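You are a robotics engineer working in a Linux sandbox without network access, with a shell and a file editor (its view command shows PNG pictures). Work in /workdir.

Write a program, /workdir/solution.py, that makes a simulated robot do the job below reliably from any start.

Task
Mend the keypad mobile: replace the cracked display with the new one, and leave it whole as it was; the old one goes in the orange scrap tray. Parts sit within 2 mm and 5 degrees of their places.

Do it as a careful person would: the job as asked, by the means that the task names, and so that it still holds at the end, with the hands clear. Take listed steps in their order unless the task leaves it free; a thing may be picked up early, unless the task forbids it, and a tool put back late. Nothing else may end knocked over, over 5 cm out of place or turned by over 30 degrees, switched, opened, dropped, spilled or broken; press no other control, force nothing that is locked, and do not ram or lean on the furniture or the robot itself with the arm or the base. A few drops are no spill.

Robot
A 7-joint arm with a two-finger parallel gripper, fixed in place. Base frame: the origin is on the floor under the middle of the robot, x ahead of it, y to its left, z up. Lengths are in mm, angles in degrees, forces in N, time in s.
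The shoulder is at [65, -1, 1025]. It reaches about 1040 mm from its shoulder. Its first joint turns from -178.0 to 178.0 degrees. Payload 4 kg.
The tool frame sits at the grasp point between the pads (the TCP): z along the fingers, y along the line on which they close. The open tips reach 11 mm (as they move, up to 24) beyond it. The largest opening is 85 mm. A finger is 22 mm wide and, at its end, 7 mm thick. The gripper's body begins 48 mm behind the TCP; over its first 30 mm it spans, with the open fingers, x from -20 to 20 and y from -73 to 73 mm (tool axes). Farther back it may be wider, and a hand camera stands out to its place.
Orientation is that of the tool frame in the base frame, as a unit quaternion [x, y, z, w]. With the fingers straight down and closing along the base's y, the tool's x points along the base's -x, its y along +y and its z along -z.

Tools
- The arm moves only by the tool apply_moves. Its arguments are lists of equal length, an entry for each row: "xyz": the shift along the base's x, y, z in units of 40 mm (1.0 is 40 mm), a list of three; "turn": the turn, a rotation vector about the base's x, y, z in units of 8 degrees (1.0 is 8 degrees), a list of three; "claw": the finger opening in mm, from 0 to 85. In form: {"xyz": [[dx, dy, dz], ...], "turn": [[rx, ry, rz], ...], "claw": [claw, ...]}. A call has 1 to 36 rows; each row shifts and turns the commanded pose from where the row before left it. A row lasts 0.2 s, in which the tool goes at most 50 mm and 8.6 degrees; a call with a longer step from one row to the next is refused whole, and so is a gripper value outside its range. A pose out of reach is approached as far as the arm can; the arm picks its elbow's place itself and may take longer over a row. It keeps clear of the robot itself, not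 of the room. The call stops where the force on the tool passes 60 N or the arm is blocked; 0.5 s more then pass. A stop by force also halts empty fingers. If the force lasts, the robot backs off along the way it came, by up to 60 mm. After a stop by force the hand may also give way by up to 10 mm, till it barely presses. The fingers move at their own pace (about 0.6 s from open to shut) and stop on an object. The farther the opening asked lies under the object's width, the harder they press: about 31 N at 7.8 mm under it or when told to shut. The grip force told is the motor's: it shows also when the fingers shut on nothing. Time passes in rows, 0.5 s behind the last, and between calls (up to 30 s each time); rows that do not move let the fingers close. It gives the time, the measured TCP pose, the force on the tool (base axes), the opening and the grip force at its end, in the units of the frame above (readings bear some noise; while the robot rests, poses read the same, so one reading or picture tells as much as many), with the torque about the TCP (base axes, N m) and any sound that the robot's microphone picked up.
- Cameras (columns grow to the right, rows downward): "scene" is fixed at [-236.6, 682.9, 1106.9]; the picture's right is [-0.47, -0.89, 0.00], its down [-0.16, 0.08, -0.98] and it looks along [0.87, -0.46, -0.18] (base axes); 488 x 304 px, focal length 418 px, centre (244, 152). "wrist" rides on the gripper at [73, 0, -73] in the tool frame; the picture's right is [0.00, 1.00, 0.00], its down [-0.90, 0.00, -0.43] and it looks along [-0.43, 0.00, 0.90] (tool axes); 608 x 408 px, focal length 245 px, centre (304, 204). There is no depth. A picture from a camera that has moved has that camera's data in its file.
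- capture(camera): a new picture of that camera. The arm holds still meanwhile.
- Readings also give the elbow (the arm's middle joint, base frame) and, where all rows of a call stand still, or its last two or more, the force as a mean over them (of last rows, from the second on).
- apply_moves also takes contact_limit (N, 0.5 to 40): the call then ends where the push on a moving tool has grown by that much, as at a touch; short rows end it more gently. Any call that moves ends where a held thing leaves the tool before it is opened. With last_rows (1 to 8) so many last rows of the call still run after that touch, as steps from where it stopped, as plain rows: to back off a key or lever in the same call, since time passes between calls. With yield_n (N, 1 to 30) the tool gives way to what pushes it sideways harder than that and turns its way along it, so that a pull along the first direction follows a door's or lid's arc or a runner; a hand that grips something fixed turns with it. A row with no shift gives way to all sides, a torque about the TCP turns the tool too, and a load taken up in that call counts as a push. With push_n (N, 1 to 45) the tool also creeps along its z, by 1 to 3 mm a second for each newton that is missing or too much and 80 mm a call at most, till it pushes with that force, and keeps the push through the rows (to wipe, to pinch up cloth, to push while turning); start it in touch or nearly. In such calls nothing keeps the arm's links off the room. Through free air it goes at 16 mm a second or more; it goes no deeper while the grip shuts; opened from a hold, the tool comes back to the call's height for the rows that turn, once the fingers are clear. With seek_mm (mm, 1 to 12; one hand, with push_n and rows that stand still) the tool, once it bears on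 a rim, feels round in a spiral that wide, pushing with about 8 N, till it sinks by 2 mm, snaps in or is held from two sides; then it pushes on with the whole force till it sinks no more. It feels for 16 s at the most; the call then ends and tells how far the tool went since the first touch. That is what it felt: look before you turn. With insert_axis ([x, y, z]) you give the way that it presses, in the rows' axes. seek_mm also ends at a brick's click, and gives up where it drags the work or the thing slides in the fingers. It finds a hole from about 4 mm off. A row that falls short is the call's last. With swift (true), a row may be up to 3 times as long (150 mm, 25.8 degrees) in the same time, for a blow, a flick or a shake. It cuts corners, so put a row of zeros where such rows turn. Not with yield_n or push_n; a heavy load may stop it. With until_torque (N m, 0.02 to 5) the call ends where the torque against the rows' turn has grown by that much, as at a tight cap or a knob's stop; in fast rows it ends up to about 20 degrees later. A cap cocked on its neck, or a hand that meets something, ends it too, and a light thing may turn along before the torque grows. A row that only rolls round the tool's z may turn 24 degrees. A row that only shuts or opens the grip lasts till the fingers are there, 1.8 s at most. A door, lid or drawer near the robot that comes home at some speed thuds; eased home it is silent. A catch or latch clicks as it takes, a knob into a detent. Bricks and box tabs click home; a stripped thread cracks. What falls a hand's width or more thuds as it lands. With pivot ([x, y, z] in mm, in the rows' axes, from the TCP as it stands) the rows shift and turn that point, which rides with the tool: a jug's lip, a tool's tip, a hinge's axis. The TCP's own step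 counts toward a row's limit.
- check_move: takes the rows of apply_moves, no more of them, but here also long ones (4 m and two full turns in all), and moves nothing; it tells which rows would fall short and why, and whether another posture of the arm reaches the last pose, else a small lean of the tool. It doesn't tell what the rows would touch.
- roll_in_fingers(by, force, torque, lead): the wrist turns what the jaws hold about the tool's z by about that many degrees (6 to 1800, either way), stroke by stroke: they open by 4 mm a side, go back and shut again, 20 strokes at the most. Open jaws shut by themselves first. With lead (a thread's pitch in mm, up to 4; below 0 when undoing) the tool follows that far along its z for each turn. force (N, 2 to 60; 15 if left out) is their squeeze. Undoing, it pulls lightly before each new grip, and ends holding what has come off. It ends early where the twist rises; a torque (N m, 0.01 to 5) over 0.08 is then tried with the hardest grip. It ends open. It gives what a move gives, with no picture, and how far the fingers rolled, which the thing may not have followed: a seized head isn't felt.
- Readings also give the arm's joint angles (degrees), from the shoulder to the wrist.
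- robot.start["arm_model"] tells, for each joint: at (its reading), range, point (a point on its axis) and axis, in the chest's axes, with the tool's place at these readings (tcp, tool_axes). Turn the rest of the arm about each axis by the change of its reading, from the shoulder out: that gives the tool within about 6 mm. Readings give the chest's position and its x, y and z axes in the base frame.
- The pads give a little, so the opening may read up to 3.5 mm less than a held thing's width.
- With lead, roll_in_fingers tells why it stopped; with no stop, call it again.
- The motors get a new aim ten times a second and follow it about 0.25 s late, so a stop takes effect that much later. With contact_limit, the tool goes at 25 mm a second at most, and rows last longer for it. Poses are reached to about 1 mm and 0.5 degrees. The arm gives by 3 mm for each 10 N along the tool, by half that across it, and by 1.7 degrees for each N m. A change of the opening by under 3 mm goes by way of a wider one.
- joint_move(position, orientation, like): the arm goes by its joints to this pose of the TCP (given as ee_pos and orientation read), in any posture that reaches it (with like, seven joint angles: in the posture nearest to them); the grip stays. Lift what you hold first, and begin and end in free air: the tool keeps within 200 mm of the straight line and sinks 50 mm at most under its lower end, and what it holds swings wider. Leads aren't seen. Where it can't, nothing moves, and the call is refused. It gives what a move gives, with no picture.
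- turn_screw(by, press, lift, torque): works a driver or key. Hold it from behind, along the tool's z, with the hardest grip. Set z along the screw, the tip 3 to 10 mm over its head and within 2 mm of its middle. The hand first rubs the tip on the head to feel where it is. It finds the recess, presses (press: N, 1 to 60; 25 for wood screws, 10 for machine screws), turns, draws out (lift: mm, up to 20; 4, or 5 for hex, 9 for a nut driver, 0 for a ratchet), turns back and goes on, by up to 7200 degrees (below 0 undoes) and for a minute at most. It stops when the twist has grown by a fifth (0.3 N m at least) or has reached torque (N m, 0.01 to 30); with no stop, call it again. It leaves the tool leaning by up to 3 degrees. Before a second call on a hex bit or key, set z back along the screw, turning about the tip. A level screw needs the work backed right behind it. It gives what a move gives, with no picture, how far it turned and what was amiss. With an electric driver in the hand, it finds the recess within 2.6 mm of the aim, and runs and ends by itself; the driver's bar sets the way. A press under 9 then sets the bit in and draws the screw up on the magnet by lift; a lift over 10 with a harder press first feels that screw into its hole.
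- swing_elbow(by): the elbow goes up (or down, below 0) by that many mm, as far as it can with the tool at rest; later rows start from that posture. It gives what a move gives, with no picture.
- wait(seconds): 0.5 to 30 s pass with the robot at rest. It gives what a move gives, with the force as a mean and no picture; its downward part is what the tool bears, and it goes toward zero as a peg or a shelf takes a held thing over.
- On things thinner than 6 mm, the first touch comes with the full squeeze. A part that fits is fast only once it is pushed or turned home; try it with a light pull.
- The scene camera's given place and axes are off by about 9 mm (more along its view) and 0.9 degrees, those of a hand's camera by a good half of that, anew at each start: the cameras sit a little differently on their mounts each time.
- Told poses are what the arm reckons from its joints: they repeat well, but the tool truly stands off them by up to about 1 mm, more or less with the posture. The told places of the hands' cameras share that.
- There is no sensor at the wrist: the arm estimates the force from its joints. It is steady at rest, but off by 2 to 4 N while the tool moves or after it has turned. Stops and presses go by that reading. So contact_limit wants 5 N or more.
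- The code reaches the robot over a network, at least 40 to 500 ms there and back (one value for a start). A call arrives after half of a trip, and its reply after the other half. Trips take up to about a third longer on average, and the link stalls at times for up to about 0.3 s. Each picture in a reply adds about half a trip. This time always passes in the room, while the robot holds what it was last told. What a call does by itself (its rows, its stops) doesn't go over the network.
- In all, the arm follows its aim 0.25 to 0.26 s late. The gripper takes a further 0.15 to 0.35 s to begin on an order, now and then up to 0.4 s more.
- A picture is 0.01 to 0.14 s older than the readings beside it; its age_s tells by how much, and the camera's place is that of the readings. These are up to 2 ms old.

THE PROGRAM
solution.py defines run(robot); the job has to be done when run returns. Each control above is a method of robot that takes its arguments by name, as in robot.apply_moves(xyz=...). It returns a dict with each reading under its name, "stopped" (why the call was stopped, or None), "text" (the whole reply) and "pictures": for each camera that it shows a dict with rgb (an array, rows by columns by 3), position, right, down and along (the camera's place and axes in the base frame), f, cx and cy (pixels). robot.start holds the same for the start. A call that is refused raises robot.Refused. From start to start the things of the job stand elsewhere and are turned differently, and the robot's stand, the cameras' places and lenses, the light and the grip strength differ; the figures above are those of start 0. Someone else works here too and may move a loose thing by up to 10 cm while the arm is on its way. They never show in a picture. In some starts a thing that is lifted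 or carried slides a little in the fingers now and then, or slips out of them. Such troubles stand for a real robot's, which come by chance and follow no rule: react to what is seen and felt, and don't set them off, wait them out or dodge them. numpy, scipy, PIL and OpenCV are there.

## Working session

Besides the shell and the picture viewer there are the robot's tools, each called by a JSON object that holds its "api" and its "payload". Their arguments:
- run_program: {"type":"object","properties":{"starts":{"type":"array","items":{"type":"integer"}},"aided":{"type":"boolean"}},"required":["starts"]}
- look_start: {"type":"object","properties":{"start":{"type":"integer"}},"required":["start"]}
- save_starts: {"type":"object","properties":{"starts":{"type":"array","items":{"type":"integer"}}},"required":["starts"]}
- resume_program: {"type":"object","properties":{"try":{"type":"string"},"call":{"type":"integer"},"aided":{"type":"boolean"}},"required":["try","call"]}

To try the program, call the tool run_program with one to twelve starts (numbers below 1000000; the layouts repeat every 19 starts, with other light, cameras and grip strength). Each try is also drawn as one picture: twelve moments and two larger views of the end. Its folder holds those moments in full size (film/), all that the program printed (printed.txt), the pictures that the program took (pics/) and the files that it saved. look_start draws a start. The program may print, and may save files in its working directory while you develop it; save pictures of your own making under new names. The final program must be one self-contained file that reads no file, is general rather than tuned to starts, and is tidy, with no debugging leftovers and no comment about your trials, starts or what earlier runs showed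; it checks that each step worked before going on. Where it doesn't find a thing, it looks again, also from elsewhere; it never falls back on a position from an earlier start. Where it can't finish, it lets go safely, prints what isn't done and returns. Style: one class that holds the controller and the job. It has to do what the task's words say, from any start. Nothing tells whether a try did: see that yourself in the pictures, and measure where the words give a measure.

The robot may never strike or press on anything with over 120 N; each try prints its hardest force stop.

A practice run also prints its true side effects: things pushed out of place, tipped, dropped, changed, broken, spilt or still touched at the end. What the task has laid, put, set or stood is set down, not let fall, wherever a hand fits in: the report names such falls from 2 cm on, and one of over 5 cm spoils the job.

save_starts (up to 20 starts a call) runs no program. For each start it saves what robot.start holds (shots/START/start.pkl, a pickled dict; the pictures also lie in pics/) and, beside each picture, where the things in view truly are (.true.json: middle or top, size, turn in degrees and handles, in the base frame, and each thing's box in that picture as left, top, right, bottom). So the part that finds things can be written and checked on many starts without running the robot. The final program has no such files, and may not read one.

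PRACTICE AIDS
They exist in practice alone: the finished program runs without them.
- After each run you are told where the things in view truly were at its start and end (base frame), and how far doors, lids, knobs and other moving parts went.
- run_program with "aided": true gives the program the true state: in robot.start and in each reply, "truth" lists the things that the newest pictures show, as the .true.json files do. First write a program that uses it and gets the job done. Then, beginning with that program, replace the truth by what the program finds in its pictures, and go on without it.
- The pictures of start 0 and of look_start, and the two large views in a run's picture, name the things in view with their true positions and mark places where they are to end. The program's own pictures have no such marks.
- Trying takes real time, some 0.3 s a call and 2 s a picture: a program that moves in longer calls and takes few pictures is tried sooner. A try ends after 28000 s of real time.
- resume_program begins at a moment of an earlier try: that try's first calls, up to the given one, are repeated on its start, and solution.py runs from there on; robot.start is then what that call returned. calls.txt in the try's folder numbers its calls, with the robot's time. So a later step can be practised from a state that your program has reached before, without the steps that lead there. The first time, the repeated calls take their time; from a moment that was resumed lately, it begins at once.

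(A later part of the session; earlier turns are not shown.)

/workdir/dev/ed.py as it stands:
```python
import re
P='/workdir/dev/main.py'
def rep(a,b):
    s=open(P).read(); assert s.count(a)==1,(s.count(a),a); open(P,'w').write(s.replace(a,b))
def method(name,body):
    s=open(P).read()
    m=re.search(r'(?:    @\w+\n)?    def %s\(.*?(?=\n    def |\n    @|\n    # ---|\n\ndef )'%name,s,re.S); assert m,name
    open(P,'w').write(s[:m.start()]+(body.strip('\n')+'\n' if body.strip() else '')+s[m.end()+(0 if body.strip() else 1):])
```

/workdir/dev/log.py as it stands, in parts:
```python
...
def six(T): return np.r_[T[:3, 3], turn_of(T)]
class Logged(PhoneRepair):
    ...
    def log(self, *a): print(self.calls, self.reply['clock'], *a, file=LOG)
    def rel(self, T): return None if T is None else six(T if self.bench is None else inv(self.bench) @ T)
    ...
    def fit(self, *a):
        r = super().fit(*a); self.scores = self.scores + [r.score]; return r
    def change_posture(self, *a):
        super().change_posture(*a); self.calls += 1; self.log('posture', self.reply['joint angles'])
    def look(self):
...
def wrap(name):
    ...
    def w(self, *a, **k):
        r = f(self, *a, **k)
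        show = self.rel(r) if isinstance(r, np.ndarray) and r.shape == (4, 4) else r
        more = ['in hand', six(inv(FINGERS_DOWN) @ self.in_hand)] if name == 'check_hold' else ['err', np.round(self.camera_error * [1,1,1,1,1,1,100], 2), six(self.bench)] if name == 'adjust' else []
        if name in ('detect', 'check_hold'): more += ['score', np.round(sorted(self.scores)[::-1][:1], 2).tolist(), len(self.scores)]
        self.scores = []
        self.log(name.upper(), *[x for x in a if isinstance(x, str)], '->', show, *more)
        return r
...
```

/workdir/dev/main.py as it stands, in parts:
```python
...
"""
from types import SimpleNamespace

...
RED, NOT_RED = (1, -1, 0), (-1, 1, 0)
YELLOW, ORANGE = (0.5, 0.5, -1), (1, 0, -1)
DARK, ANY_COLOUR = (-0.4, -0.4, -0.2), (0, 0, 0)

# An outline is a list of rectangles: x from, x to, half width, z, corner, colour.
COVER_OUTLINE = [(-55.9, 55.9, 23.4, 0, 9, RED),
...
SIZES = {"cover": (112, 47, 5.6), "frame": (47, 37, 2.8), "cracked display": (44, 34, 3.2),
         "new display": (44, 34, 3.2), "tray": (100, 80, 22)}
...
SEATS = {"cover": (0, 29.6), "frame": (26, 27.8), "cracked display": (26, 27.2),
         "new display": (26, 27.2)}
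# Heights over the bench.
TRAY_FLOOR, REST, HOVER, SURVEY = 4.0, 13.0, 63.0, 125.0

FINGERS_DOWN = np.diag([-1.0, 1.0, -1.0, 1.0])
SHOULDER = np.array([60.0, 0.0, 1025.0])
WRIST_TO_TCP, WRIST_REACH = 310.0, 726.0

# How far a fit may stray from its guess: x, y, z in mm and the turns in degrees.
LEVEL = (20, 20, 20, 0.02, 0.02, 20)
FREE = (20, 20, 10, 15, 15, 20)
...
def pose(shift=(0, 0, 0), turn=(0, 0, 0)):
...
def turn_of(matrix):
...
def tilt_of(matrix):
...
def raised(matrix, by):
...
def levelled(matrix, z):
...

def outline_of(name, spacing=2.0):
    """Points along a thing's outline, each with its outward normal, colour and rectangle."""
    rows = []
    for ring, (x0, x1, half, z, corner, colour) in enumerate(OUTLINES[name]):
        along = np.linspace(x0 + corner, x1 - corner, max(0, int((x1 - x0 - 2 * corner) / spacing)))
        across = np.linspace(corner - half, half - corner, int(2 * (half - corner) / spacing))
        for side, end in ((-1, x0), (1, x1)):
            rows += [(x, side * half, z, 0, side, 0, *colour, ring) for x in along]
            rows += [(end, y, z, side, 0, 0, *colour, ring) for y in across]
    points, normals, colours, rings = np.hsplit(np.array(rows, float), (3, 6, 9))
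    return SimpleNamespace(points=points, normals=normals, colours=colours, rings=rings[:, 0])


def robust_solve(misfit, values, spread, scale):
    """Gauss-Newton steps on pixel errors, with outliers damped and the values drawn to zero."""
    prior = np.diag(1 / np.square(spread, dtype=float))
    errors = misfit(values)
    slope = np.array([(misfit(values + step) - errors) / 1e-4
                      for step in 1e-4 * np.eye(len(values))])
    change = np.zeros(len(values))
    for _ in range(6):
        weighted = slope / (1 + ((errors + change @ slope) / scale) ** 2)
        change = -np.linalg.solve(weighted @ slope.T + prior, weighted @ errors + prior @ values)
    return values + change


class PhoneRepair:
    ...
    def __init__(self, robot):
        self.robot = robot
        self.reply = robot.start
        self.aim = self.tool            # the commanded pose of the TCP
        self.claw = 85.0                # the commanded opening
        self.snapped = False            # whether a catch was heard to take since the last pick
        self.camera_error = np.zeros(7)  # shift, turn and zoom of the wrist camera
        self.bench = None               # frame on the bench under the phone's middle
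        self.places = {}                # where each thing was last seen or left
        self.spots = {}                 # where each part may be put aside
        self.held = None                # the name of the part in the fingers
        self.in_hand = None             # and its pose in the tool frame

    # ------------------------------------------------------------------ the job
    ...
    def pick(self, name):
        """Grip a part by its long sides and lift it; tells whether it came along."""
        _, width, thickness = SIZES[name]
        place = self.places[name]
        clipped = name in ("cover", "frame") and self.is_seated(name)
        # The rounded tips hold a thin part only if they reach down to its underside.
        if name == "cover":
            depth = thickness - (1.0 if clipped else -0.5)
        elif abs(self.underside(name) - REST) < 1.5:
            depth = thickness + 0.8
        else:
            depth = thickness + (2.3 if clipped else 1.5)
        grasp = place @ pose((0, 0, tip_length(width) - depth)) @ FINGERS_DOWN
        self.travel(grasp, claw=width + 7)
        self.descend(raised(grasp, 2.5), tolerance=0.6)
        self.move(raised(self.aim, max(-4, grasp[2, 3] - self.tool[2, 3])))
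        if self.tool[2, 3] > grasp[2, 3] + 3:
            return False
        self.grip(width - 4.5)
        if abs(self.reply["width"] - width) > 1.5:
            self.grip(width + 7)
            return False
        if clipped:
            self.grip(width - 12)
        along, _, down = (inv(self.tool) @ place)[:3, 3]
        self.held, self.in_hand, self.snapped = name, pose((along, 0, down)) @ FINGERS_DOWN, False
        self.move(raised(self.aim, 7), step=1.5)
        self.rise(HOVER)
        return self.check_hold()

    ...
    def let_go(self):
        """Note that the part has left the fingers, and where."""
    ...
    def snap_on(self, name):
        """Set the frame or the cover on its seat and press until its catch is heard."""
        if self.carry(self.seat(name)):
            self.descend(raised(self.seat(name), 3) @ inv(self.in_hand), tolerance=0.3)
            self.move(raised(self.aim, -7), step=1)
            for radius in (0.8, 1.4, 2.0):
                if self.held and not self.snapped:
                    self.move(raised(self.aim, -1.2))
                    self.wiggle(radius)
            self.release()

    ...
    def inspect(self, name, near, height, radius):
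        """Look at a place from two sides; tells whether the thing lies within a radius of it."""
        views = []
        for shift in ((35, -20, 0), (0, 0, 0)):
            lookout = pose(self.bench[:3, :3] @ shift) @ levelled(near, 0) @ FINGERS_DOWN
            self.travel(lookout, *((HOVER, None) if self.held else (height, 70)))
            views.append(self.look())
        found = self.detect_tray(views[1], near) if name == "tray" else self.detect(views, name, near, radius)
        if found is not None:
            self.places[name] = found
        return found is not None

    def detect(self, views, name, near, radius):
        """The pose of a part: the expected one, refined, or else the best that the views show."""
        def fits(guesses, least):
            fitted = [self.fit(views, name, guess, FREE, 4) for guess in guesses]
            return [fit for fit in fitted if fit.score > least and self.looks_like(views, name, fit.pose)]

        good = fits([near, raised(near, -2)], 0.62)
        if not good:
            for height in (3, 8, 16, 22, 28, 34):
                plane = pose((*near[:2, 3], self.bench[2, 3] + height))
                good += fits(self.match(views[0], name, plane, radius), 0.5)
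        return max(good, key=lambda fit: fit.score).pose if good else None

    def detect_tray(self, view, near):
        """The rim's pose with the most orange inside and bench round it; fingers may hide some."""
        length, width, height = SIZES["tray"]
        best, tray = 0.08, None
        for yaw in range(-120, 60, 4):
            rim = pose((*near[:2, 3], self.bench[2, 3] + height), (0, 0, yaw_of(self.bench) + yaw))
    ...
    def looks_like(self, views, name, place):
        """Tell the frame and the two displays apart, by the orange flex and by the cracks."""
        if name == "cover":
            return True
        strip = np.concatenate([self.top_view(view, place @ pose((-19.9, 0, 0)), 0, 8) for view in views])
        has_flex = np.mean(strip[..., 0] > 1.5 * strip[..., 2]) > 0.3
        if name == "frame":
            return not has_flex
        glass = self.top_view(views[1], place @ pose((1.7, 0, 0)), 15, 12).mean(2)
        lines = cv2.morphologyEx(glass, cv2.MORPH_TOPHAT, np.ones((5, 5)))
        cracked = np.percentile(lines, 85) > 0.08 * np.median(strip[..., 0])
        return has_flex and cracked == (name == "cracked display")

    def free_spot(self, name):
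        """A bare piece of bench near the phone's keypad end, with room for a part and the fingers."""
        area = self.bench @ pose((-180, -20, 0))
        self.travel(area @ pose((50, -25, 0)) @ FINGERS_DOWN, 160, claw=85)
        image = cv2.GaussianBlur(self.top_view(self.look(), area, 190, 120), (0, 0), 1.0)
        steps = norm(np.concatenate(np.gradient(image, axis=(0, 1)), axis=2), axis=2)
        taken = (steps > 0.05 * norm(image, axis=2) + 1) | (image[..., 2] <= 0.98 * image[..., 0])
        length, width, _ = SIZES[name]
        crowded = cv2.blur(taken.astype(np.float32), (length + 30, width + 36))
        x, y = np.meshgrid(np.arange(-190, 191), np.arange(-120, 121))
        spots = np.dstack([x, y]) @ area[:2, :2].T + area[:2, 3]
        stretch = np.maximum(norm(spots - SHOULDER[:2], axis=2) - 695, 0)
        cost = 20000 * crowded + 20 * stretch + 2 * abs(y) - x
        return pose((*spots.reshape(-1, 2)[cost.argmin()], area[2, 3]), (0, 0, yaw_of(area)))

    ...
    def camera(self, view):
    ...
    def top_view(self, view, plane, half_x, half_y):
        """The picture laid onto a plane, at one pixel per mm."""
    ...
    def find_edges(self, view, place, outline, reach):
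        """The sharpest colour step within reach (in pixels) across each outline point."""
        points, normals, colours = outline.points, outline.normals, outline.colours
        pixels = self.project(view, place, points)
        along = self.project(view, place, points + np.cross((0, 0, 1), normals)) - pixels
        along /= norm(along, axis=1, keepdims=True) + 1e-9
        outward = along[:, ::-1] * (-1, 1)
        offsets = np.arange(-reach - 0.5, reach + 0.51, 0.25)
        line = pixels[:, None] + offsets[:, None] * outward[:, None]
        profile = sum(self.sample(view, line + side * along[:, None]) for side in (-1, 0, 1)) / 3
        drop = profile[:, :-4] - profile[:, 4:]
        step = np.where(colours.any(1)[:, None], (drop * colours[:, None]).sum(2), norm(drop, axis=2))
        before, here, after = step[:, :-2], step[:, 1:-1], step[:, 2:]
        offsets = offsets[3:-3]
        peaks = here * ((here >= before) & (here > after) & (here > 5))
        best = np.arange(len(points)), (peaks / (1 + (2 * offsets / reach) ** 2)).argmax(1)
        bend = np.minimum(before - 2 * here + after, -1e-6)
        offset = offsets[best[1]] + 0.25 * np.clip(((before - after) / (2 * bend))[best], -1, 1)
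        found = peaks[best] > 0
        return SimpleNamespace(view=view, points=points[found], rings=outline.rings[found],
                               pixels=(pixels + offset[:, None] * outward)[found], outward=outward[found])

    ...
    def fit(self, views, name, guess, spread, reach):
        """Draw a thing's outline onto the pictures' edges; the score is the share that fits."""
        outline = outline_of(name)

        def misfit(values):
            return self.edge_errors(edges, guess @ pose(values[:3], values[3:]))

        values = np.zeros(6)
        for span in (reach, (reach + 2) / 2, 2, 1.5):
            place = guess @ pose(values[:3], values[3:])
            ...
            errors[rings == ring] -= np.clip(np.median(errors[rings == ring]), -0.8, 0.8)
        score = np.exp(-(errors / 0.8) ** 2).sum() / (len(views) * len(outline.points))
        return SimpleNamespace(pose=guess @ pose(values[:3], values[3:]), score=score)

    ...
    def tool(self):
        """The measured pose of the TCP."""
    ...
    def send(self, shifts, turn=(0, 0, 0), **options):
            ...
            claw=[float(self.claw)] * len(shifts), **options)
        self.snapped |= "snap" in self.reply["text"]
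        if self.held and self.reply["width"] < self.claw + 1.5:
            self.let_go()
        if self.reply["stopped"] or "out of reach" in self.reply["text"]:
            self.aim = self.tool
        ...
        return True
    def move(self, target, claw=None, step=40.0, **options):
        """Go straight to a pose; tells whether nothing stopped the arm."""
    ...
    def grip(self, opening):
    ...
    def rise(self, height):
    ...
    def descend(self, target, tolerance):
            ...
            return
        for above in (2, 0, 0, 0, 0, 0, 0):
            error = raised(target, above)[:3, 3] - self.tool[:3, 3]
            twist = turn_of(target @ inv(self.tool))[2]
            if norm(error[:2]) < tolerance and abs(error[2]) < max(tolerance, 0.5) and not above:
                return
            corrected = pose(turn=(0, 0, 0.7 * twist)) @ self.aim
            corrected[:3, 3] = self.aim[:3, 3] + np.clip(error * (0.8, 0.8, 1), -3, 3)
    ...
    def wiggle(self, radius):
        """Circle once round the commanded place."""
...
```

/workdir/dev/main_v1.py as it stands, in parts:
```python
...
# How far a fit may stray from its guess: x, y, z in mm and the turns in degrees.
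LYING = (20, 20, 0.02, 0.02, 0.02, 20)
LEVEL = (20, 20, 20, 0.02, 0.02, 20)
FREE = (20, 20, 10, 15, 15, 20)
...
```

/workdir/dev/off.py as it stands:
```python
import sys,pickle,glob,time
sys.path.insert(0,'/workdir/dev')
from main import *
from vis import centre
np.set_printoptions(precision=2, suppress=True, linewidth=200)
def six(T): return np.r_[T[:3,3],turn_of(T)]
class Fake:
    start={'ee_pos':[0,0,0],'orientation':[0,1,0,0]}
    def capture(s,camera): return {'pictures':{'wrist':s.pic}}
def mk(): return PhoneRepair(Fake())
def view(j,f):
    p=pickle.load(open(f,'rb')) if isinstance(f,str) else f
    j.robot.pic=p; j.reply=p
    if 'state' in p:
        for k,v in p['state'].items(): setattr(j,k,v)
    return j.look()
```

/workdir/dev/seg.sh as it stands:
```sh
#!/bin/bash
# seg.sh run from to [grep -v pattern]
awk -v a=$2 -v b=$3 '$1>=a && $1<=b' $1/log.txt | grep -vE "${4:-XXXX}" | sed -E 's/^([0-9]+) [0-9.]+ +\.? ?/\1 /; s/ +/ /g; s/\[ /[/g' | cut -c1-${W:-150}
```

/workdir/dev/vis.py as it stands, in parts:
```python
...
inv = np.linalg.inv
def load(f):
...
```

```bash
cd /workdir && W=260 dev/seg.sh runs/012_start8 75 120 "descend"; ls runs/012_start8/p_0[89]* runs/012_start8/p_1[018]*; python3 dev/mont.py v/a.png 4 2.4 234,150,374,310 runs/012_start8/p_{080,092,100,110,182,192}_*.pkl runs/012_start5/p_{212,247}_*.pkl
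```

```text
75 pick [26.0 0.0 46.4 -0.2 -0.7 -0.1] F [-1.1 -0.4 0.4] w 43.9 0.0
76 pick/grip [26.3 0.6 47.2 -0.1 -0.7 -0.1] F [-1.2 -0.5 2.3] w 37.2 13.6 heard: pop
77 pick/grip [26.2 0.7 47.2 -0.1 -0.7 -0.1] F [-1.2 -0.4 2.6] w 37.2 22.3
78 pick [26.0 0.5 53.1 -0.1 -0.7 -0.1] F [-0.6 -0.4 -0.5] w 37.2 22.6
79 pick/rise [26.1 0.3 63.3 -0.1 -0.7 -0.1] F [-0.1 -0.5 -0.8] w 37.2 22.6
80 TRUE frame [25.9 1.0 44.2] yaw 0.0 tilt 0 [841.0, 844.0]
80 CHECK_HOLD -> True in hand [-1.1 0.0 -18.7 0.0 0.7 0.1] score [0.82] 46
80 PICK frame -> True
81 set_down/carry/travel [-171.8 -53.6 63.0 -0.2 -0.7 -0.2] F [-0.8 -1.3 0.7] w 26.5 0.1 stopped in row 12: the held thing left the tool; the commanded pose is now the measured one
82 TRUE frame [-159.9 -86.3 2.2] yaw -8.0 tilt 180 [800.0, 803.0]
82 CHECK_HOLD -> True in hand [-1.5 -0.9 -18.7 0.0 0.5 -0.1] score [0.24] 46
85 put_aside/set_down/touch [-215.3 -65.3 24.0 0.0 -0.4 -0.2] F [0.0 -0.1 0.1] w 25.5 0.4 stopped in row 5: the force on the tool changed by as much as was asked; the commanded pose now lies on the ro
86 put_aside/set_down/touch [-215.4 -65.1 23.9 -0.0 -0.3 -0.2] F [0.4 -0.6 2.5] w 25.5 0.1
87 put_aside/set_down/release [-215.3 -65.1 32.2 0.1 -0.5 -0.2] F [0.4 -0.3 -1.9] w 25.5 0.1
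88 inspect/travel/rise [-215.9 -64.7 62.0 0.0 -0.4 -0.2] F [1.3 -0.8 -1.1] w 25.5 0.1
89 locate/inspect/travel [-181.1 -85.6 62.2 0.0 -0.4 0.2] F [0.4 0.1 -0.9] w 70.5 0.0
91 locate/inspect/travel [-216.6 -66.3 62.3 -0.0 -0.5 0.2] F [0.5 0.1 -0.5] w 70.5 0.1
92 DETECT frame -> None score [0.36] 74
93 search/inspect/travel [-181.1 -40.3 124.9 -0.0 -0.3 0.3] F [0.6 -0.7 -0.3] w 70.5 0.1
95 search/inspect/travel [-215.3 -19.3 125.1 0.0 -0.4 0.2] F [0.6 -0.1 -0.9] w 70.5 0.1
96 DETECT frame -> [-161.1 -86.3 2.9 -0.3 -1.0 -8.1] score [0.75] 74
97 locate/inspect/travel [-126.7 -106.2 61.7 0.0 -0.1 -8.0] F [0.4 -1.0 -0.5] w 70.5 0.0
99 locate/inspect/travel [-162.1 -86.5 62.3 0.0 -0.4 -7.9] F [0.4 -0.6 -0.6] w 70.5 0.0
100 DETECT frame -> [-160.9 -86.5 2.2 0.8 2.1 -8.1] score [0.76] 2
100 IS_ASIDE frame -> False
101 pick/travel [-161.0 -86.5 62.5 0.8 1.7 -7.9] F [0.1 0.1 -0.7] w 44.5 0.1
106 pick [-160.6 -86.4 21.9 0.8 1.7 -8.5] F [0.9 -1.9 3.2] w 44.5 0.1
107 pick/grip [-161.3 -86.7 23.2 1.1 1.8 -8.4] F [0.0 -0.3 3.4] w 36.9 13.1
108 pick [-160.0 -87.0 28.2 0.9 1.7 -8.4] F [0.7 -0.6 0.1] w 36.9 13.4
109 pick/rise [-160.5 -86.7 62.1 1.0 1.8 -8.4] F [1.1 -1.3 -0.2] w 36.9 13.2
110 TRUE frame [-159.9 -86.3 41.2] yaw -9.0 tilt 180 [839.0, 842.0]
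110 CHECK_HOLD -> True in hand [1.1 -0.0 -21.0 -0.0 -0.1 0.1] score [0.8] 46
110 PICK frame -> True
111 set_down/carry/travel [-218.4 -65.8 63.3 0.0 -0.1 0.1] F [0.5 -0.8 0.3] w 36.9 13.9
112 TRUE frame [-217.2 -65.9 42.2] yaw 0.0 tilt 178 [839.0, 844.0]
112 CHECK_HOLD -> True in hand [1.2 0.0 -22.7 -0.3 -6.1 0.5] score [0.8] 46
115 put_aside/set_down/touch [-216.7 -65.9 24.2 0.4 5.7 -0.4] F [-0.2 0.4 1.4] w 36.9 13.7 stopped in row 6: the force on the tool changed by as much as was asked; the commanded pose now lies on the ro
116 put_aside/set_down/touch [-216.7 -65.8 24.1 0.4 5.7 -0.4] F [-0.1 -0.0 2.8] w 36.9 13.2
117 put_aside/set_down/release/grip [-217.0 -66.5 23.0 0.2 5.7 -0.4] F [-1.6 -0.6 2.2] w 42.9 0.5
118 put_aside/set_down/release [-216.8 -66.5 31.0 0.4 5.6 -0.4] F [-1.5 0.8 -0.9] w 42.4 0.0
119 inspect/travel/rise [-216.8 -66.8 62.7 0.4 5.6 -0.4] F [-0.6 0.4 -1.2] w 42.4 0.0
120 locate/inspect/travel [-182.4 -85.2 63.2 0.1 0.3 0.1] F [-1.2 1.9 -1.6] w 70.5 0.1
runs/012_start8/p_080_check_hold.pkl
runs/012_start8/p_082_check_hold.pkl
runs/012_start8/p_090_inspect.pkl
runs/012_start8/p_092_inspect.pkl
runs/012_start8/p_094_inspect.pkl
runs/012_start8/p_096_inspect.pkl
runs/012_start8/p_098_inspect.pkl
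runs/012_start8/p_100_inspect.pkl
runs/012_start8/p_110_check_hold.pkl
runs/012_start8/p_112_check_hold.pkl
runs/012_start8/p_180_inspect.pkl
runs/012_start8/p_182_inspect.pkl
```

View /workdir/v/a.png

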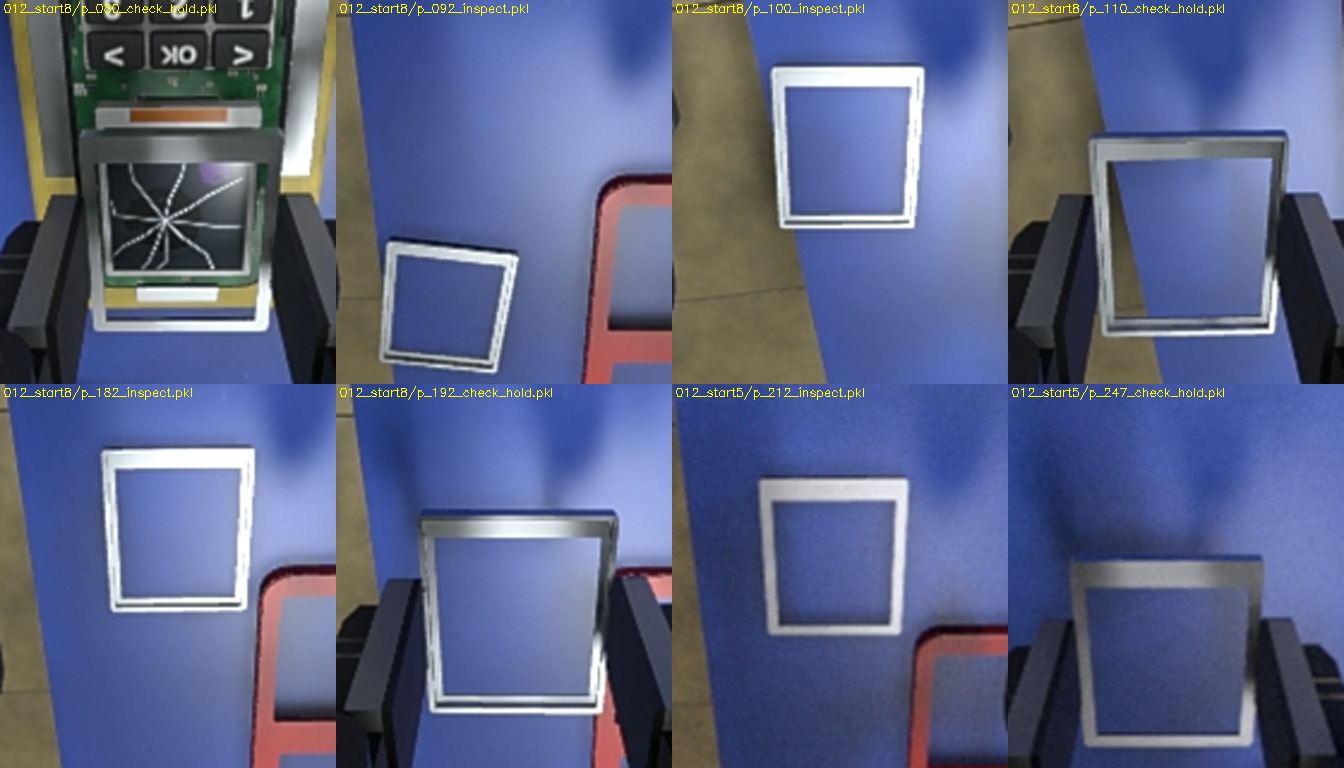

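```bash
cd /workdir/dev && cp main.py main_v2.py && cat > /tmp/e.py <<'E'
import sys; sys.path.insert(0,'/workdir/dev')
from ed import *
s=open(P).read()
a=s.index('# An outline is'); b=s.index('SIZES = ')
s=s[:a]+'''# An outline is a list of rectangles: x from, x to, half width, z, corner radius, colour and
# the height of the wall under the edge (below zero where that wall faces inwards).
DISPLAY_OUTLINE = [(-22.0, 22.0, 17.0, 0, 2, ANY_COLOUR, 3.2),
                   (-17.0, 20.4, 15.4, 0, 2, DARK, 0),
                   (-21.3, -18.4, 10.0, 0, 2, ORANGE, 0)]
OUTLINES = {
    "phone": [(-55.9, 55.9, 23.4, 0, 9, RED, 0),
              (-49.2, -4.5, 18.2, 0, 3, NOT_RED, 0),
              (9.0, 46.3, 15.3, 0, 3, NOT_RED, 0),
              (-77.9, 77.9, 37.9, -23.1, 4, YELLOW, 0)],
    "cover": [(-55.9, 55.9, 23.4, 0, 9, RED, 5.6),
              (-49.2, -4.5, 18.2, 0, 3, NOT_RED, -1.5),
              (9.0, 46.3, 15.3, 0, 3, NOT_RED, -1.5)],
    "frame": [(-23.5, 23.5, 18.5, 0, 2, ANY_COLOUR, 2.8),
              (-17.4, 20.8, 15.8, 0, 2, ANY_COLOUR, 0)],
    "cracked display": DISPLAY_OUTLINE,
    "new display": DISPLAY_OUTLINE,
}
'''+s[b:]
a=s.index('def outline_of'); b=s.index('def robust_solve')
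s=s[:a]+'''@cache
def outline_of(name, spacing=2.0):
    """Points along a thing's outline, each with its outward normal, colour, wall and rectangle."""
    rows = []
    for ring, (x0, x1, half, z, corner, colour, wall) in enumerate(OUTLINES[name]):
        along = np.linspace(x0 + corner, x1 - corner, max(0, int((x1 - x0 - 2 * corner) / spacing)))
        across = np.linspace(corner - half, half - corner, int(2 * (half - corner) / spacing))
        for side, end in ((-1, x0), (1, x1)):
            rows += [(x, side * half, z, 0, side, 0, *colour, wall, ring) for x in along]
            rows += [(end, y, z, side, 0, 0, *colour, wall, ring) for y in across]
    rows = np.array(rows, float)
    return SimpleNamespace(points=rows[:, :3], normals=rows[:, 3:6], colours=rows[:, 6:9],
                           walls=rows[:, 9], rings=rows[:, 10])


'''+s[b:]
open(P,'w').write(s)
rep('from types import','from functools import cache\nfrom types import')
rep('LEVEL = (','LYING = (20, 20, 0.02, 0.02, 0.02, 20)\nLEVEL = (')
rep('TRAY_FLOOR, REST, HOVER, SURVEY = 4.0, 13.0, 63.0, 125.0','TRAY_FLOOR, REST, HOVER, SURVEY = 4.0, 13.0, 60.0, 125.0')
rep('''        found = peaks[best] > 0
        return SimpleNamespace(view=view, points=points[found], rings=outline.rings[found],
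''','''        # An edge does not count if it is out of the picture or the wall under it shows as well.
        sight = (inv(place) @ self.camera(view))[:3, 3] - points
        plain = outline.walls * (sight * normals).sum(1) < 0.6 * abs(sight[:, 2])
        plain &= (abs(pixels - view.centre) < view.centre - reach - 2).all(1)
        found = plain & (peaks[best] > 0)
        return SimpleNamespace(view=view, sought=plain.sum(), points=points[found], rings=outline.rings[found],
''')
rep('''        score = np.exp(-(errors / 0.8) ** 2).sum() / (len(views) * len(outline.points))
''','''        sought = max(sum(seen.sought for seen in edges), 0.8 * len(views) * len(outline.points))
        score = np.exp(-(errors / 0.8) ** 2).sum() / sought
''')
rep('''        for shift in ((35, -20, 0), (0, 0, 0)):
            lookout = pose(self.bench[:3, :3] @ shift) @ levelled(near, 0) @ FINGERS_DOWN
''','''        for shift in (85 - SIZES[name][0] / 2, 0):
            lookout = levelled(near, 0) @ pose((shift, 0, 0)) @ FINGERS_DOWN
''')
rep('''        return max(good, key=lambda fit: fit.score).pose if good else None
''','''        if not good:
            return None
        # On a surface of known height the pose is known more exactly.
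        best = max(good, key=lambda fit: fit.score)
        thickness = SIZES[name][2]
        for height in (thickness, TRAY_FLOOR + thickness, REST + thickness, SEATS[name][1]):
            z = self.bench[2, 3] + height
            if abs(best.pose[2, 3] - z) < 1.4 and tilt_of(best.pose) < 2.5:
                return self.fit(views, name, levelled(best.pose, z), LYING, 2).pose
        return best.pose
''')
rep('''        strip = np.concatenate([self.top_view(view, place @ pose((-19.9, 0, 0)), 0, 8) for view in views])
        has_flex = np.mean(strip[..., 0] > 1.5 * strip[..., 2]) > 0.3
''','''        strip = np.concatenate([self.top_view(view, place @ pose((-20, 0, 0)), 2, 8) for view in views])
        has_flex = (strip[..., 0] > 1.5 * strip[..., 2] + 10).any(1).mean() > 0.3
''')
rep('''        self.snapped |= "snap" in self.reply["text"]
        if self.held and self.reply["width"] < self.claw + 1.5:
            self.let_go()
''','''        for sound in re.findall(r"\\b(?:snap|pop)\\b", self.reply["text"]):
            self.snapped = sound == "snap"
        if self.held and self.reply["width"] < self.span - 1.5:
            self.let_go()
''')
rep('from functools','import re\nfrom functools')
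rep('''        self.in_hand = None             # and its pose in the tool frame
''','''        self.in_hand = None             # its pose in the tool frame
        self.span = None                # and its width between the fingers
''')
rep('''        self.snapped = False            # whether a catch was heard to take since the last pick
''','''        self.squeeze = 4.5              # how far under a part's width gives a gentle grip
        self.snapped = False            # whether a catch was heard to take since the last pick
''')
rep('''        self.grip(width - 4.5)
        if abs(self.reply["width"] - width) > 1.5:
            self.grip(width + 7)
            return False
        if clipped:
            self.grip(width - 12)
        along, _, down = (inv(self.tool) @ place)[:3, 3]
        self.held, self.in_hand, self.snapped = name, pose((along, 0, down)) @ FINGERS_DOWN, False
        self.move(raised(self.aim, 7), step=1.5)
        self.rise(HOVER)
''','''        self.grip(width - self.squeeze)
        if abs(self.reply["width"] - width) > 1.5:
            self.grip(width + 7)
            return False
        self.squeeze = np.clip(self.squeeze * GENTLE_GRIP / (self.reply["finger_force"] + 0.1), 2.8, 6)
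        if clipped:
            self.grip(width - 12)
        along, _, down = (inv(self.tool) @ place)[:3, 3]
        self.held, self.span, self.snapped = name, width, False
        self.in_hand = pose((along, 0, down)) @ FINGERS_DOWN
        self.move(raised(self.aim, 7), step=1.5)
        if clipped:
            self.grip(width - self.squeeze)
        self.rise(HOVER)
''')
rep('''WRIST_TO_TCP, WRIST_REACH = 310.0, 726.0
''','''WRIST_TO_TCP, WRIST_REACH = 310.0, 726.0
GENTLE_GRIP = 14.0
''')
rep('''            self.move(raised(self.aim, -7), step=1)
            for radius in (0.8, 1.4, 2.0):
                if self.held and not self.snapped:
                    self.move(raised(self.aim, -1.2))
                    self.wiggle(radius)
''','''            for sink, radius in ((4, 1.2), (1, 2.0), (3, 1.5), (2, 2.0)):
                if self.held and not self.snapped:
                    self.move(raised(self.aim, -sink), step=1)
                if self.held and not self.snapped:
                    self.wiggle(radius)
''')
rep('''        for above in (2, 0, 0, 0, 0, 0, 0):
            error = raised(target, above)[:3, 3] - self.tool[:3, 3]
            twist = turn_of(target @ inv(self.tool))[2]
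            if norm(error[:2]) < tolerance and abs(error[2]) < max(tolerance, 0.5) and not above:
                return
''','''        for stage, above in enumerate([2] + 14 * [0]):
            error = raised(target, above)[:3, 3] - self.tool[:3, 3]
            twist = turn_of(target @ inv(self.tool))[2]
            arrived = norm(error[:2]) < tolerance + 0.02 * stage and abs(error[2]) < max(tolerance, 0.7)
            blocked = self.tool[2, 3] - self.aim[2, 3] > 3.5
            if blocked or arrived and not above:
                return
''')
rep('''        """A bare piece of bench near the phone's keypad end, with room for a part and the fingers."""
''','''        """A bare piece of bench beyond the keypad; the cover leaves the nearest one to the frame."""
''')
rep('''        cost = 20000 * crowded + 20 * stretch + 2 * abs(y) - x
''','''        cost = 20000 * crowded + 20 * stretch + abs(y) + 3 * abs(x + 60 if name == "cover" else x - 55)
''')
rep("695, 0)","700, 0)")
E
python3 /tmp/e.py && python3 - <<'E'
s=open('/workdir/dev/log.py').read()
s=s.replace("r = super().fit(*a); self.scores = self.scores + [r.score]; return r","r = super().fit(*a); self.scores = self.scores + [r.score]\n        if a[3] is FREE and r.score >= max(self.scores): self.free = self.rel(r.pose)\n        return r")
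s=s.replace("        self.scores = []\n        self.log","        if name == 'detect': more += ['free', self.free]\n        self.scores = []\n        self.log")
open('/workdir/dev/log.py','w').write(s)
E
cat > t4.py <<'E'
from off import *
j=mk()
TN={'red front cover': 'cover', 'steel screen frame': 'frame', 'cracked display': 'cracked display', 'new display': 'new display'}
res={}
for r in sorted(glob.glob('../runs/%s*'%sys.argv[1])):
    fs=sorted(glob.glob(r+'/p_*inspect.pkl'))
    for a,b in zip(fs[::2],fs[1::2]):
        p=pickle.load(open(b,'rb')); vs=[view(j,a),view(j,p)]
        if j.tool[2,3]>900 or j.held: continue
        ts=[t for t in p['truth'] if t['name'] in TN and norm(np.array(t['centre'][:2])-j.tool[:2,3])<5]
        if not ts: continue
        t=max(ts,key=lambda t:t['foot_top_z'][1]); n=TN[t['name']]
        if t['tilt']>0: continue
        foot=t['foot_top_z'][0]-800
        top=SEATS[n][1] if foot in(24,25) else foot+SIZES[n][2]
        T=pose((*t['centre'][:2],j.bench[2,3]+top),(0,0,t['yaw']))
        f=j.fit(vs,n,T,FREE,4)
        res.setdefault((n,foot),[]).append(np.r_[six(inv(T)@f.pose),f.score,j.looks_like(vs,n,f.pose)])
for k,v in sorted(res.items()):
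    v=np.array(v); print(k,len(v),'\n   mean',v.mean(0),'sd',v.std(0)[:6],'minscore',v[:,6].min().round(2))
E
python3 t4.py 012; cd /workdir; cat dev/main.py dev/log.py > solution.py
```

```text
('cover', 0.0) 15 
   mean [-0.02 -0.13  0.16  0.83  0.01 -0.05  0.92  1.  ] sd [0.66 0.36 0.22 0.3  0.16 0.24] minscore 0.77
('cover', 24.0) 15 
   mean [ 0.06 -0.24  0.11  0.28 -0.02  0.02  0.87  1.  ] sd [0.58 0.53 0.2  0.36 0.1  0.2 ] minscore 0.81
('cracked display', 4.0) 7 
   mean [-0.39 -0.22  0.82  0.43 -0.07 -0.1   0.84  1.  ] sd [0.62 0.36 0.37 0.3  1.68 0.42] minscore 0.75
('cracked display', 24.0) 9 
   mean [-0.51 -0.08  0.89  0.29 -0.15 -0.08  0.81  1.  ] sd [0.61 0.44 0.38 0.27 1.23 0.2 ] minscore 0.55
('frame', 0.0) 18 
   mean [-0.09 -0.06  0.5   0.4  -0.48 -0.11  0.91  1.  ] sd [0.54 0.47 0.32 0.27 0.37 0.3 ] minscore 0.81
('frame', 25.0) 15 
   mean [-0.15  0.01  0.71  0.39  0.41 -0.03  0.71  1.  ] sd [0.68 0.49 0.46 0.86 1.77 0.24] minscore 0.6
('frame', 27.0) 1 
   mean [-0.23  0.08  0.31 -0.21 -0.4   0.37  0.7   1.  ] sd [0. 0. 0. 0. 0. 0.] minscore 0.7
('new display', 13.0) 8 
   mean [-0.19 -0.16  0.41  0.49  0.24  0.07  0.83  1.  ] sd [0.6  0.43 0.22 0.61 1.78 0.29] minscore 0.74
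('new display', 24.0) 23 
   mean [-0.45 -0.06  0.65  0.52 -0.67 -0.14  0.84  0.91] sd [0.57 0.44 0.41 0.49 0.91 0.26] minscore 0.7
```

{"api": "run_program", "payload": {"starts": [11,12,13,14,15,16,8,2,19,20], "aided": true}}

```text
start 11: the program ran to its end; ended at 290 s after 203 calls; force stops 0; side effects: none; picture: runs/013_start11/film.png
truly, at the start (base frame, mm): new display middle [493.0, 364.0, 815.0], turned -57.0 degrees; keypad phone middle [400.0, 499.0, 821.0], turned -45.0 degrees; black keypad middle [380.0, 518.0, 827.0], turned -45.0 degrees; red front cover middle [400.0, 499.0, 827.0], turned -45.0 degrees; cracked display middle [418.0, 480.0, 826.0], turned -45.0 degrees; scrap top [608.0, 283.0, 804.0], turned -45.0 degrees; keypad phone leaflet middle [517.0, 598.0, 933.0], turned -44.0 degrees
truly, at the end (base frame, mm): new display middle [418.0, 480.0, 826.0], turned -45.0 degrees; keypad phone middle [400.0, 499.0, 821.0], turned -45.0 degrees; black keypad middle [380.0, 518.0, 827.0], turned -45.0 degrees; red front cover middle [400.0, 499.0, 827.0], turned -45.0 degrees; cracked display middle [598.0, 294.0, 806.0], turned -45.0 degrees; scrap top [608.0, 283.0, 804.0], turned -45.0 degrees; keypad phone leaflet middle [517.0, 598.0, 933.0], turned -44.0 degrees; display rest middle [493.0, 364.0, 806.0], turned -57.0 degrees; orange scrap tray middle [608.0, 283.0, 811.0], turned -45.0 degrees
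truly, parts that move: glass cleaner trigger turns from 0 (shut) to 20 (open) degrees: -0 at the start, -0 to -0 on the way, -0 at the end
The display is replaced and the phone is closed.

start 12: the program ran to its end; ended at 317 s after 219 calls; force stops 0; side effects: none; picture: runs/013_start12/film.png
truly, at the start (base frame, mm): new display middle [506.0, 226.0, 815.0], turned -73.0 degrees; keypad phone middle [400.0, 357.0, 821.0], turned -45.0 degrees; black keypad middle [380.0, 376.0, 827.0], turned -45.0 degrees; red front cover middle [400.0, 357.0, 827.0], turned -45.0 degrees; cracked display middle [418.0, 339.0, 826.0], turned -45.0 degrees; scrap top [608.0, 141.0, 804.0], turned -45.0 degrees; keypad phone leaflet middle [506.0, 469.0, 933.0], turned -46.0 degrees
truly, at the end (base frame, mm): new display middle [418.0, 339.0, 826.0], turned -45.0 degrees; keypad phone middle [400.0, 357.0, 821.0], turned -45.0 degrees; black keypad middle [380.0, 376.0, 827.0], turned -45.0 degrees; red front cover middle [400.0, 357.0, 827.0], turned -45.0 degrees; cracked display middle [608.0, 143.0, 806.0], turned -45.0 degrees; scrap top [608.0, 141.0, 804.0], turned -45.0 degrees; keypad phone leaflet middle [506.0, 469.0, 933.0], turned -46.0 degrees; display rest middle [506.0, 226.0, 806.0], turned -73.0 degrees; orange scrap tray middle [608.0, 141.0, 811.0], turned -45.0 degrees; screen warmer middle [679.0, 594.0, 839.0], turned 135.0 degrees
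truly, parts that move: glass cleaner trigger turns from 0 (shut) to 20 (open) degrees: -0 at the start, -0 to -0 on the way, -0 at the end
The display is replaced and the phone is closed.

start 13: the program ran to its end; ended at 151 s after 145 calls; force stops 0; side effects: none; picture: runs/013_start13/film.png
truly, at the start (base frame, mm): new display middle [547.0, 343.0, 815.0], turned -68.0 degrees; keypad phone middle [435.0, 463.0, 821.0], turned -45.0 degrees; black keypad middle [416.0, 482.0, 827.0], turned -45.0 degrees; red front cover middle [435.0, 463.0, 827.0], turned -45.0 degrees; cracked display middle [453.0, 445.0, 826.0], turned -45.0 degrees; scrap top [643.0, 247.0, 804.0], turned -45.0 degrees; display rest middle [547.0, 343.0, 806.0], turned -68.0 degrees; keypad phone leaflet middle [547.0, 575.0, 933.0], turned -45.0 degrees
truly, at the end (base frame, mm): new display middle [547.0, 344.0, 815.0], turned -69.0 degrees; keypad phone middle [435.0, 463.0, 821.0], turned -45.0 degrees; black keypad middle [416.0, 482.0, 827.0], turned -45.0 degrees; steel screen frame middle [315.0, 489.0, 801.0], turned -45.0 degrees; red front cover middle [279.0, 590.0, 803.0], turned -45.0 degrees; cracked display middle [576.0, 311.0, 810.0], turned -56.0 degrees; scrap top [643.0, 247.0, 804.0], turned -45.0 degrees; keypad phone leaflet middle [547.0, 575.0, 933.0], turned -45.0 degrees; display rest middle [547.0, 343.0, 806.0], turned -68.0 degrees; orange scrap tray middle [643.0, 247.0, 811.0], turned -45.0 degrees; screen warmer middle [714.0, 700.0, 839.0], turned 135.0 degrees; warmer plug middle [792.0, 410.0, 844.0], turned 135.0 degrees; scrap screen middle [262.0, 926.0, 820.0], turned -136.0 degrees; scrap phone middle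 [265.0, 923.0, 804.0], turned -134.0 degrees; scrap phone middle [262.0, 926.0, 812.0], turned -138.0 degrees
truly, parts that move: glass cleaner trigger turns from 0 (shut) to 20 (open) degrees: -0 at the start, -0 to -0 on the way, -0 at the end
Stopped: the cracked display is nowhere to be seen. Not done: scrap the cracked display, fit the new display, snap the frame on, snap the cover on.

start 14: the program ran to its end; ended at 332 s after 309 calls; force stops 0; side effects: none; picture: runs/013_start14/film.png
truly, at the start (base frame, mm): new display middle [512.0, 298.0, 815.0], turned -55.0 degrees; keypad phone middle [400.0, 428.0, 821.0], turned -45.0 degrees; black keypad middle [380.0, 447.0, 827.0], turned -45.0 degrees; red front cover middle [400.0, 428.0, 827.0], turned -45.0 degrees; cracked display middle [418.0, 409.0, 826.0], turned -45.0 degrees; scrap top [608.0, 212.0, 804.0], turned -45.0 degrees
truly, at the end (base frame, mm): new display middle [418.0, 410.0, 826.0], turned -45.0 degrees; keypad phone middle [400.0, 428.0, 821.0], turned -45.0 degrees; black keypad middle [380.0, 447.0, 827.0], turned -45.0 degrees; steel screen frame middle [418.0, 409.0, 827.0], turned -46.0 degrees; red front cover middle [246.0, 550.0, 803.0], turned -45.0 degrees; cracked display middle [607.0, 215.0, 806.0], turned -45.0 degrees; scrap top [609.0, 213.0, 804.0], turned -45.0 degrees; keypad phone leaflet middle [512.0, 540.0, 933.0], turned -45.0 degrees; display rest middle [512.0, 298.0, 806.0], turned -55.0 degrees; orange scrap tray middle [609.0, 213.0, 811.0], turned -45.0 degrees; warmer plug middle [757.0, 375.0, 844.0], turned 135.0 degrees; screen warmer middle [679.0, 665.0, 839.0], turned 135.0 degrees; warmer cord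 middle [789.0, 476.0, 817.0]
Stopped: the frame could not be brought to its place. Not done: snap the frame on, snap the cover on.

start 15: the program ran to its end; ended at 279 s after 243 calls; force stops 0; side effects: none; picture: runs/013_start15/film.png
truly, at the start (base frame, mm): new display middle [544.0, 298.0, 815.0], turned -45.0 degrees; keypad phone middle [470.0, 428.0, 821.0], turned -45.0 degrees; black keypad middle [451.0, 447.0, 827.0], turned -45.0 degrees; red front cover middle [470.0, 428.0, 827.0], turned -45.0 degrees; cracked display middle [489.0, 409.0, 826.0], turned -45.0 degrees; scrap top [679.0, 212.0, 804.0], turned -45.0 degrees; display rest middle [544.0, 298.0, 806.0], turned -45.0 degrees; orange scrap tray middle [679.0, 212.0, 811.0], turned -45.0 degrees
truly, at the end (base frame, mm): new display middle [489.0, 409.0, 826.0], turned -45.0 degrees; keypad phone middle [470.0, 428.0, 821.0], turned -45.0 degrees; black keypad middle [451.0, 447.0, 827.0], turned -45.0 degrees; red front cover middle [470.0, 428.0, 827.0], turned -45.0 degrees; cracked display middle [678.0, 214.0, 806.0], turned -46.0 degrees; scrap top [681.0, 214.0, 804.0], turned -45.0 degrees; keypad phone leaflet middle [577.0, 536.0, 933.0], turned -44.0 degrees; display rest middle [544.0, 298.0, 806.0], turned -45.0 degrees; orange scrap tray middle [681.0, 214.0, 811.0], turned -45.0 degrees; screen warmer middle [750.0, 665.0, 839.0], turned 135.0 degrees
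truly, parts that move: glass cleaner trigger turns from 0 (shut) to 20 (open) degrees: -0 at the start, -0 to -0 on the way, -0 at the end
The display is replaced and the phone is closed.

start 16: the program ran to its end; ended at 235 s after 223 calls; force stops 0; side effects: none; picture: runs/013_start16/film.png
truly, at the start (base frame, mm): new display middle [412.0, 378.0, 815.0], turned -72.0 degrees; keypad phone middle [329.0, 499.0, 821.0], turned -45.0 degrees; black keypad middle [310.0, 518.0, 827.0], turned -45.0 degrees; red front cover middle [329.0, 499.0, 827.0], turned -45.0 degrees; cracked display middle [347.0, 480.0, 826.0], turned -45.0 degrees; scrap top [537.0, 283.0, 804.0], turned -45.0 degrees; orange scrap tray middle [537.0, 283.0, 811.0], turned -45.0 degrees; display rest middle [412.0, 378.0, 806.0], turned -72.0 degrees; glass cleaner trigger middle [801.0, 369.0, 1025.0], turned to -0.0 degrees (shut 0.0, open 20.0)
truly, at the end (base frame, mm): new display middle [347.0, 480.0, 826.0], turned -46.0 degrees; keypad phone middle [329.0, 499.0, 821.0], turned -45.0 degrees; black keypad middle [310.0, 518.0, 827.0], turned -45.0 degrees; red front cover middle [329.0, 499.0, 827.0], turned -45.0 degrees; keypad phone leaflet middle [426.0, 614.0, 933.0], turned -45.0 degrees; display rest middle [412.0, 378.0, 806.0], turned -72.0 degrees; orange scrap tray middle [536.0, 282.0, 811.0], turned -44.0 degrees; screen warmer middle [608.0, 735.0, 839.0], turned 135.0 degrees
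truly, parts that move: glass cleaner trigger turns from 0 (shut) to 20 (open) degrees: -0 at the start, -0 to -0 on the way, -0 at the end
The display is replaced and the phone is closed.

start 8: the program ran to its end; ended at 261 s after 207 calls; force stops 0; side effects: none; picture: runs/013_start8/film.png
truly, at the start (base frame, mm): new display middle [485.0, 356.0, 815.0], turned -57.0 degrees; keypad phone middle [400.0, 499.0, 821.0], turned -45.0 degrees; black keypad middle [380.0, 518.0, 827.0], turned -45.0 degrees; red front cover middle [400.0, 499.0, 827.0], turned -45.0 degrees; cracked display middle [418.0, 480.0, 826.0], turned -45.0 degrees; scrap top [608.0, 283.0, 804.0], turned -45.0 degrees; display rest middle [485.0, 356.0, 806.0], turned -57.0 degrees; keypad phone leaflet middle [507.0, 604.0, 933.0], turned -47.0 degrees; orange scrap tray middle [608.0, 283.0, 811.0], turned -45.0 degrees
truly, at the end (base frame, mm): new display middle [418.0, 480.0, 826.0], turned -45.0 degrees; keypad phone middle [400.0, 499.0, 821.0], turned -45.0 degrees; black keypad middle [380.0, 518.0, 827.0], turned -45.0 degrees; red front cover middle [400.0, 499.0, 827.0], turned -45.0 degrees; cracked display middle [609.0, 287.0, 806.0], turned -45.0 degrees; scrap top [611.0, 286.0, 804.0], turned -45.0 degrees; keypad phone leaflet middle [507.0, 604.0, 933.0], turned -47.0 degrees; display rest middle [485.0, 356.0, 806.0], turned -57.0 degrees; orange scrap tray middle [611.0, 286.0, 811.0], turned -45.0 degrees; screen warmer middle [679.0, 735.0, 839.0], turned 135.0 degrees; warmer plug middle [757.0, 445.0, 844.0], turned 135.0 degrees; warmer cord middle [789.0, 547.0, 817.0]
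The display is replaced and the phone is closed.

start 2: the program ran to its end; ended at 282 s after 220 calls; force stops 0; side effects: none; picture: runs/013_start2/film.png
truly, at the start (base frame, mm): new display middle [663.0, 361.0, 815.0], turned -40.0 degrees; keypad phone middle [541.0, 499.0, 821.0], turned -45.0 degrees; black keypad middle [522.0, 518.0, 827.0], turned -45.0 degrees; red front cover middle [541.0, 499.0, 827.0], turned -45.0 degrees; cracked display middle [559.0, 480.0, 826.0], turned -45.0 degrees; scrap top [750.0, 283.0, 804.0], turned -45.0 degrees
truly, at the end (base frame, mm): new display middle [559.0, 480.0, 826.0], turned -45.0 degrees; keypad phone middle [541.0, 499.0, 821.0], turned -45.0 degrees; black keypad middle [522.0, 518.0, 827.0], turned -45.0 degrees; red front cover middle [541.0, 499.0, 827.0], turned -45.0 degrees; cracked display middle [752.0, 286.0, 806.0], turned -47.0 degrees; scrap top [753.0, 286.0, 804.0], turned -45.0 degrees; keypad phone leaflet middle [626.0, 631.0, 933.0], turned -45.0 degrees; display rest middle [663.0, 361.0, 806.0], turned -40.0 degrees; orange scrap tray middle [753.0, 286.0, 811.0], turned -45.0 degrees; screen warmer middle [820.0, 735.0, 839.0], turned 135.0 degrees
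truly, parts that move: glass cleaner trigger turns from 0 (shut) to 20 (open) degrees: -0 at the start, -0 to -0 on the way, -0 at the end
The display is replaced and the phone is closed.

start 19: the program ran to its end; ended at 318 s after 211 calls; force stops 0; side effects: none; picture: runs/013_start19/film.png
truly, at the start (base frame, mm): new display middle [605.0, 236.0, 815.0], turned -57.0 degrees; keypad phone middle [506.0, 392.0, 821.0], turned -45.0 degrees; black keypad middle [486.0, 412.0, 827.0], turned -45.0 degrees; red front cover middle [506.0, 392.0, 827.0], turned -45.0 degrees; cracked display middle [524.0, 374.0, 826.0], turned -45.0 degrees; scrap top [714.0, 177.0, 804.0], turned -45.0 degrees; display rest middle [605.0, 236.0, 806.0], turned -57.0 degrees
truly, at the end (base frame, mm): new display middle [524.0, 374.0, 826.0], turned -45.0 degrees; keypad phone middle [506.0, 392.0, 821.0], turned -45.0 degrees; black keypad middle [486.0, 412.0, 827.0], turned -45.0 degrees; steel screen frame middle [524.0, 374.0, 827.0], turned -45.0 degrees; red front cover middle [506.0, 393.0, 828.0], turned -45.0 degrees; cracked display middle [715.0, 180.0, 806.0], turned -46.0 degrees; scrap top [716.0, 179.0, 804.0], turned -45.0 degrees; keypad phone leaflet middle [618.0, 505.0, 933.0], turned -45.0 degrees; display rest middle [605.0, 236.0, 806.0], turned -57.0 degrees; orange scrap tray middle [716.0, 179.0, 811.0], turned -45.0 degrees; screen warmer middle [785.0, 629.0, 839.0], turned 135.0 degrees; warmer plug middle [863.0, 339.0, 844.0], turned 135.0 degrees; warmer cord middle [895.0, 441.0, 817.0]
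The display is replaced and the phone is closed.

start 20: the program ran to its end; ended at 243 s after 210 calls; force stops 0; side effects: none; picture: runs/013_start20/film.png
truly, at the start (base frame, mm): new display middle [539.0, 265.0, 815.0], turned -62.0 degrees; keypad phone middle [435.0, 392.0, 821.0], turned -45.0 degrees; black keypad middle [416.0, 412.0, 827.0], turned -45.0 degrees; red front cover middle [435.0, 392.0, 827.0], turned -45.0 degrees; cracked display middle [453.0, 374.0, 826.0], turned -45.0 degrees; scrap top [643.0, 177.0, 804.0], turned -45.0 degrees
truly, at the end (base frame, mm): new display middle [453.0, 374.0, 826.0], turned -45.0 degrees; keypad phone middle [435.0, 392.0, 821.0], turned -45.0 degrees; black keypad middle [416.0, 412.0, 827.0], turned -45.0 degrees; red front cover middle [435.0, 392.0, 827.0], turned -45.0 degrees; cracked display middle [644.0, 181.0, 806.0], turned -45.0 degrees; scrap top [645.0, 178.0, 804.0], turned -45.0 degrees; keypad phone leaflet middle [547.0, 505.0, 933.0], turned -45.0 degrees; display rest middle [539.0, 265.0, 806.0], turned -62.0 degrees; orange scrap tray middle [645.0, 178.0, 811.0], turned -45.0 degrees; screen warmer middle [714.0, 629.0, 839.0], turned 135.0 degrees; warmer plug middle [792.0, 339.0, 844.0], turned 135.0 degrees; warmer cord middle [824.0, 441.0, 817.0]
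The display is replaced and the phone is closed.
```

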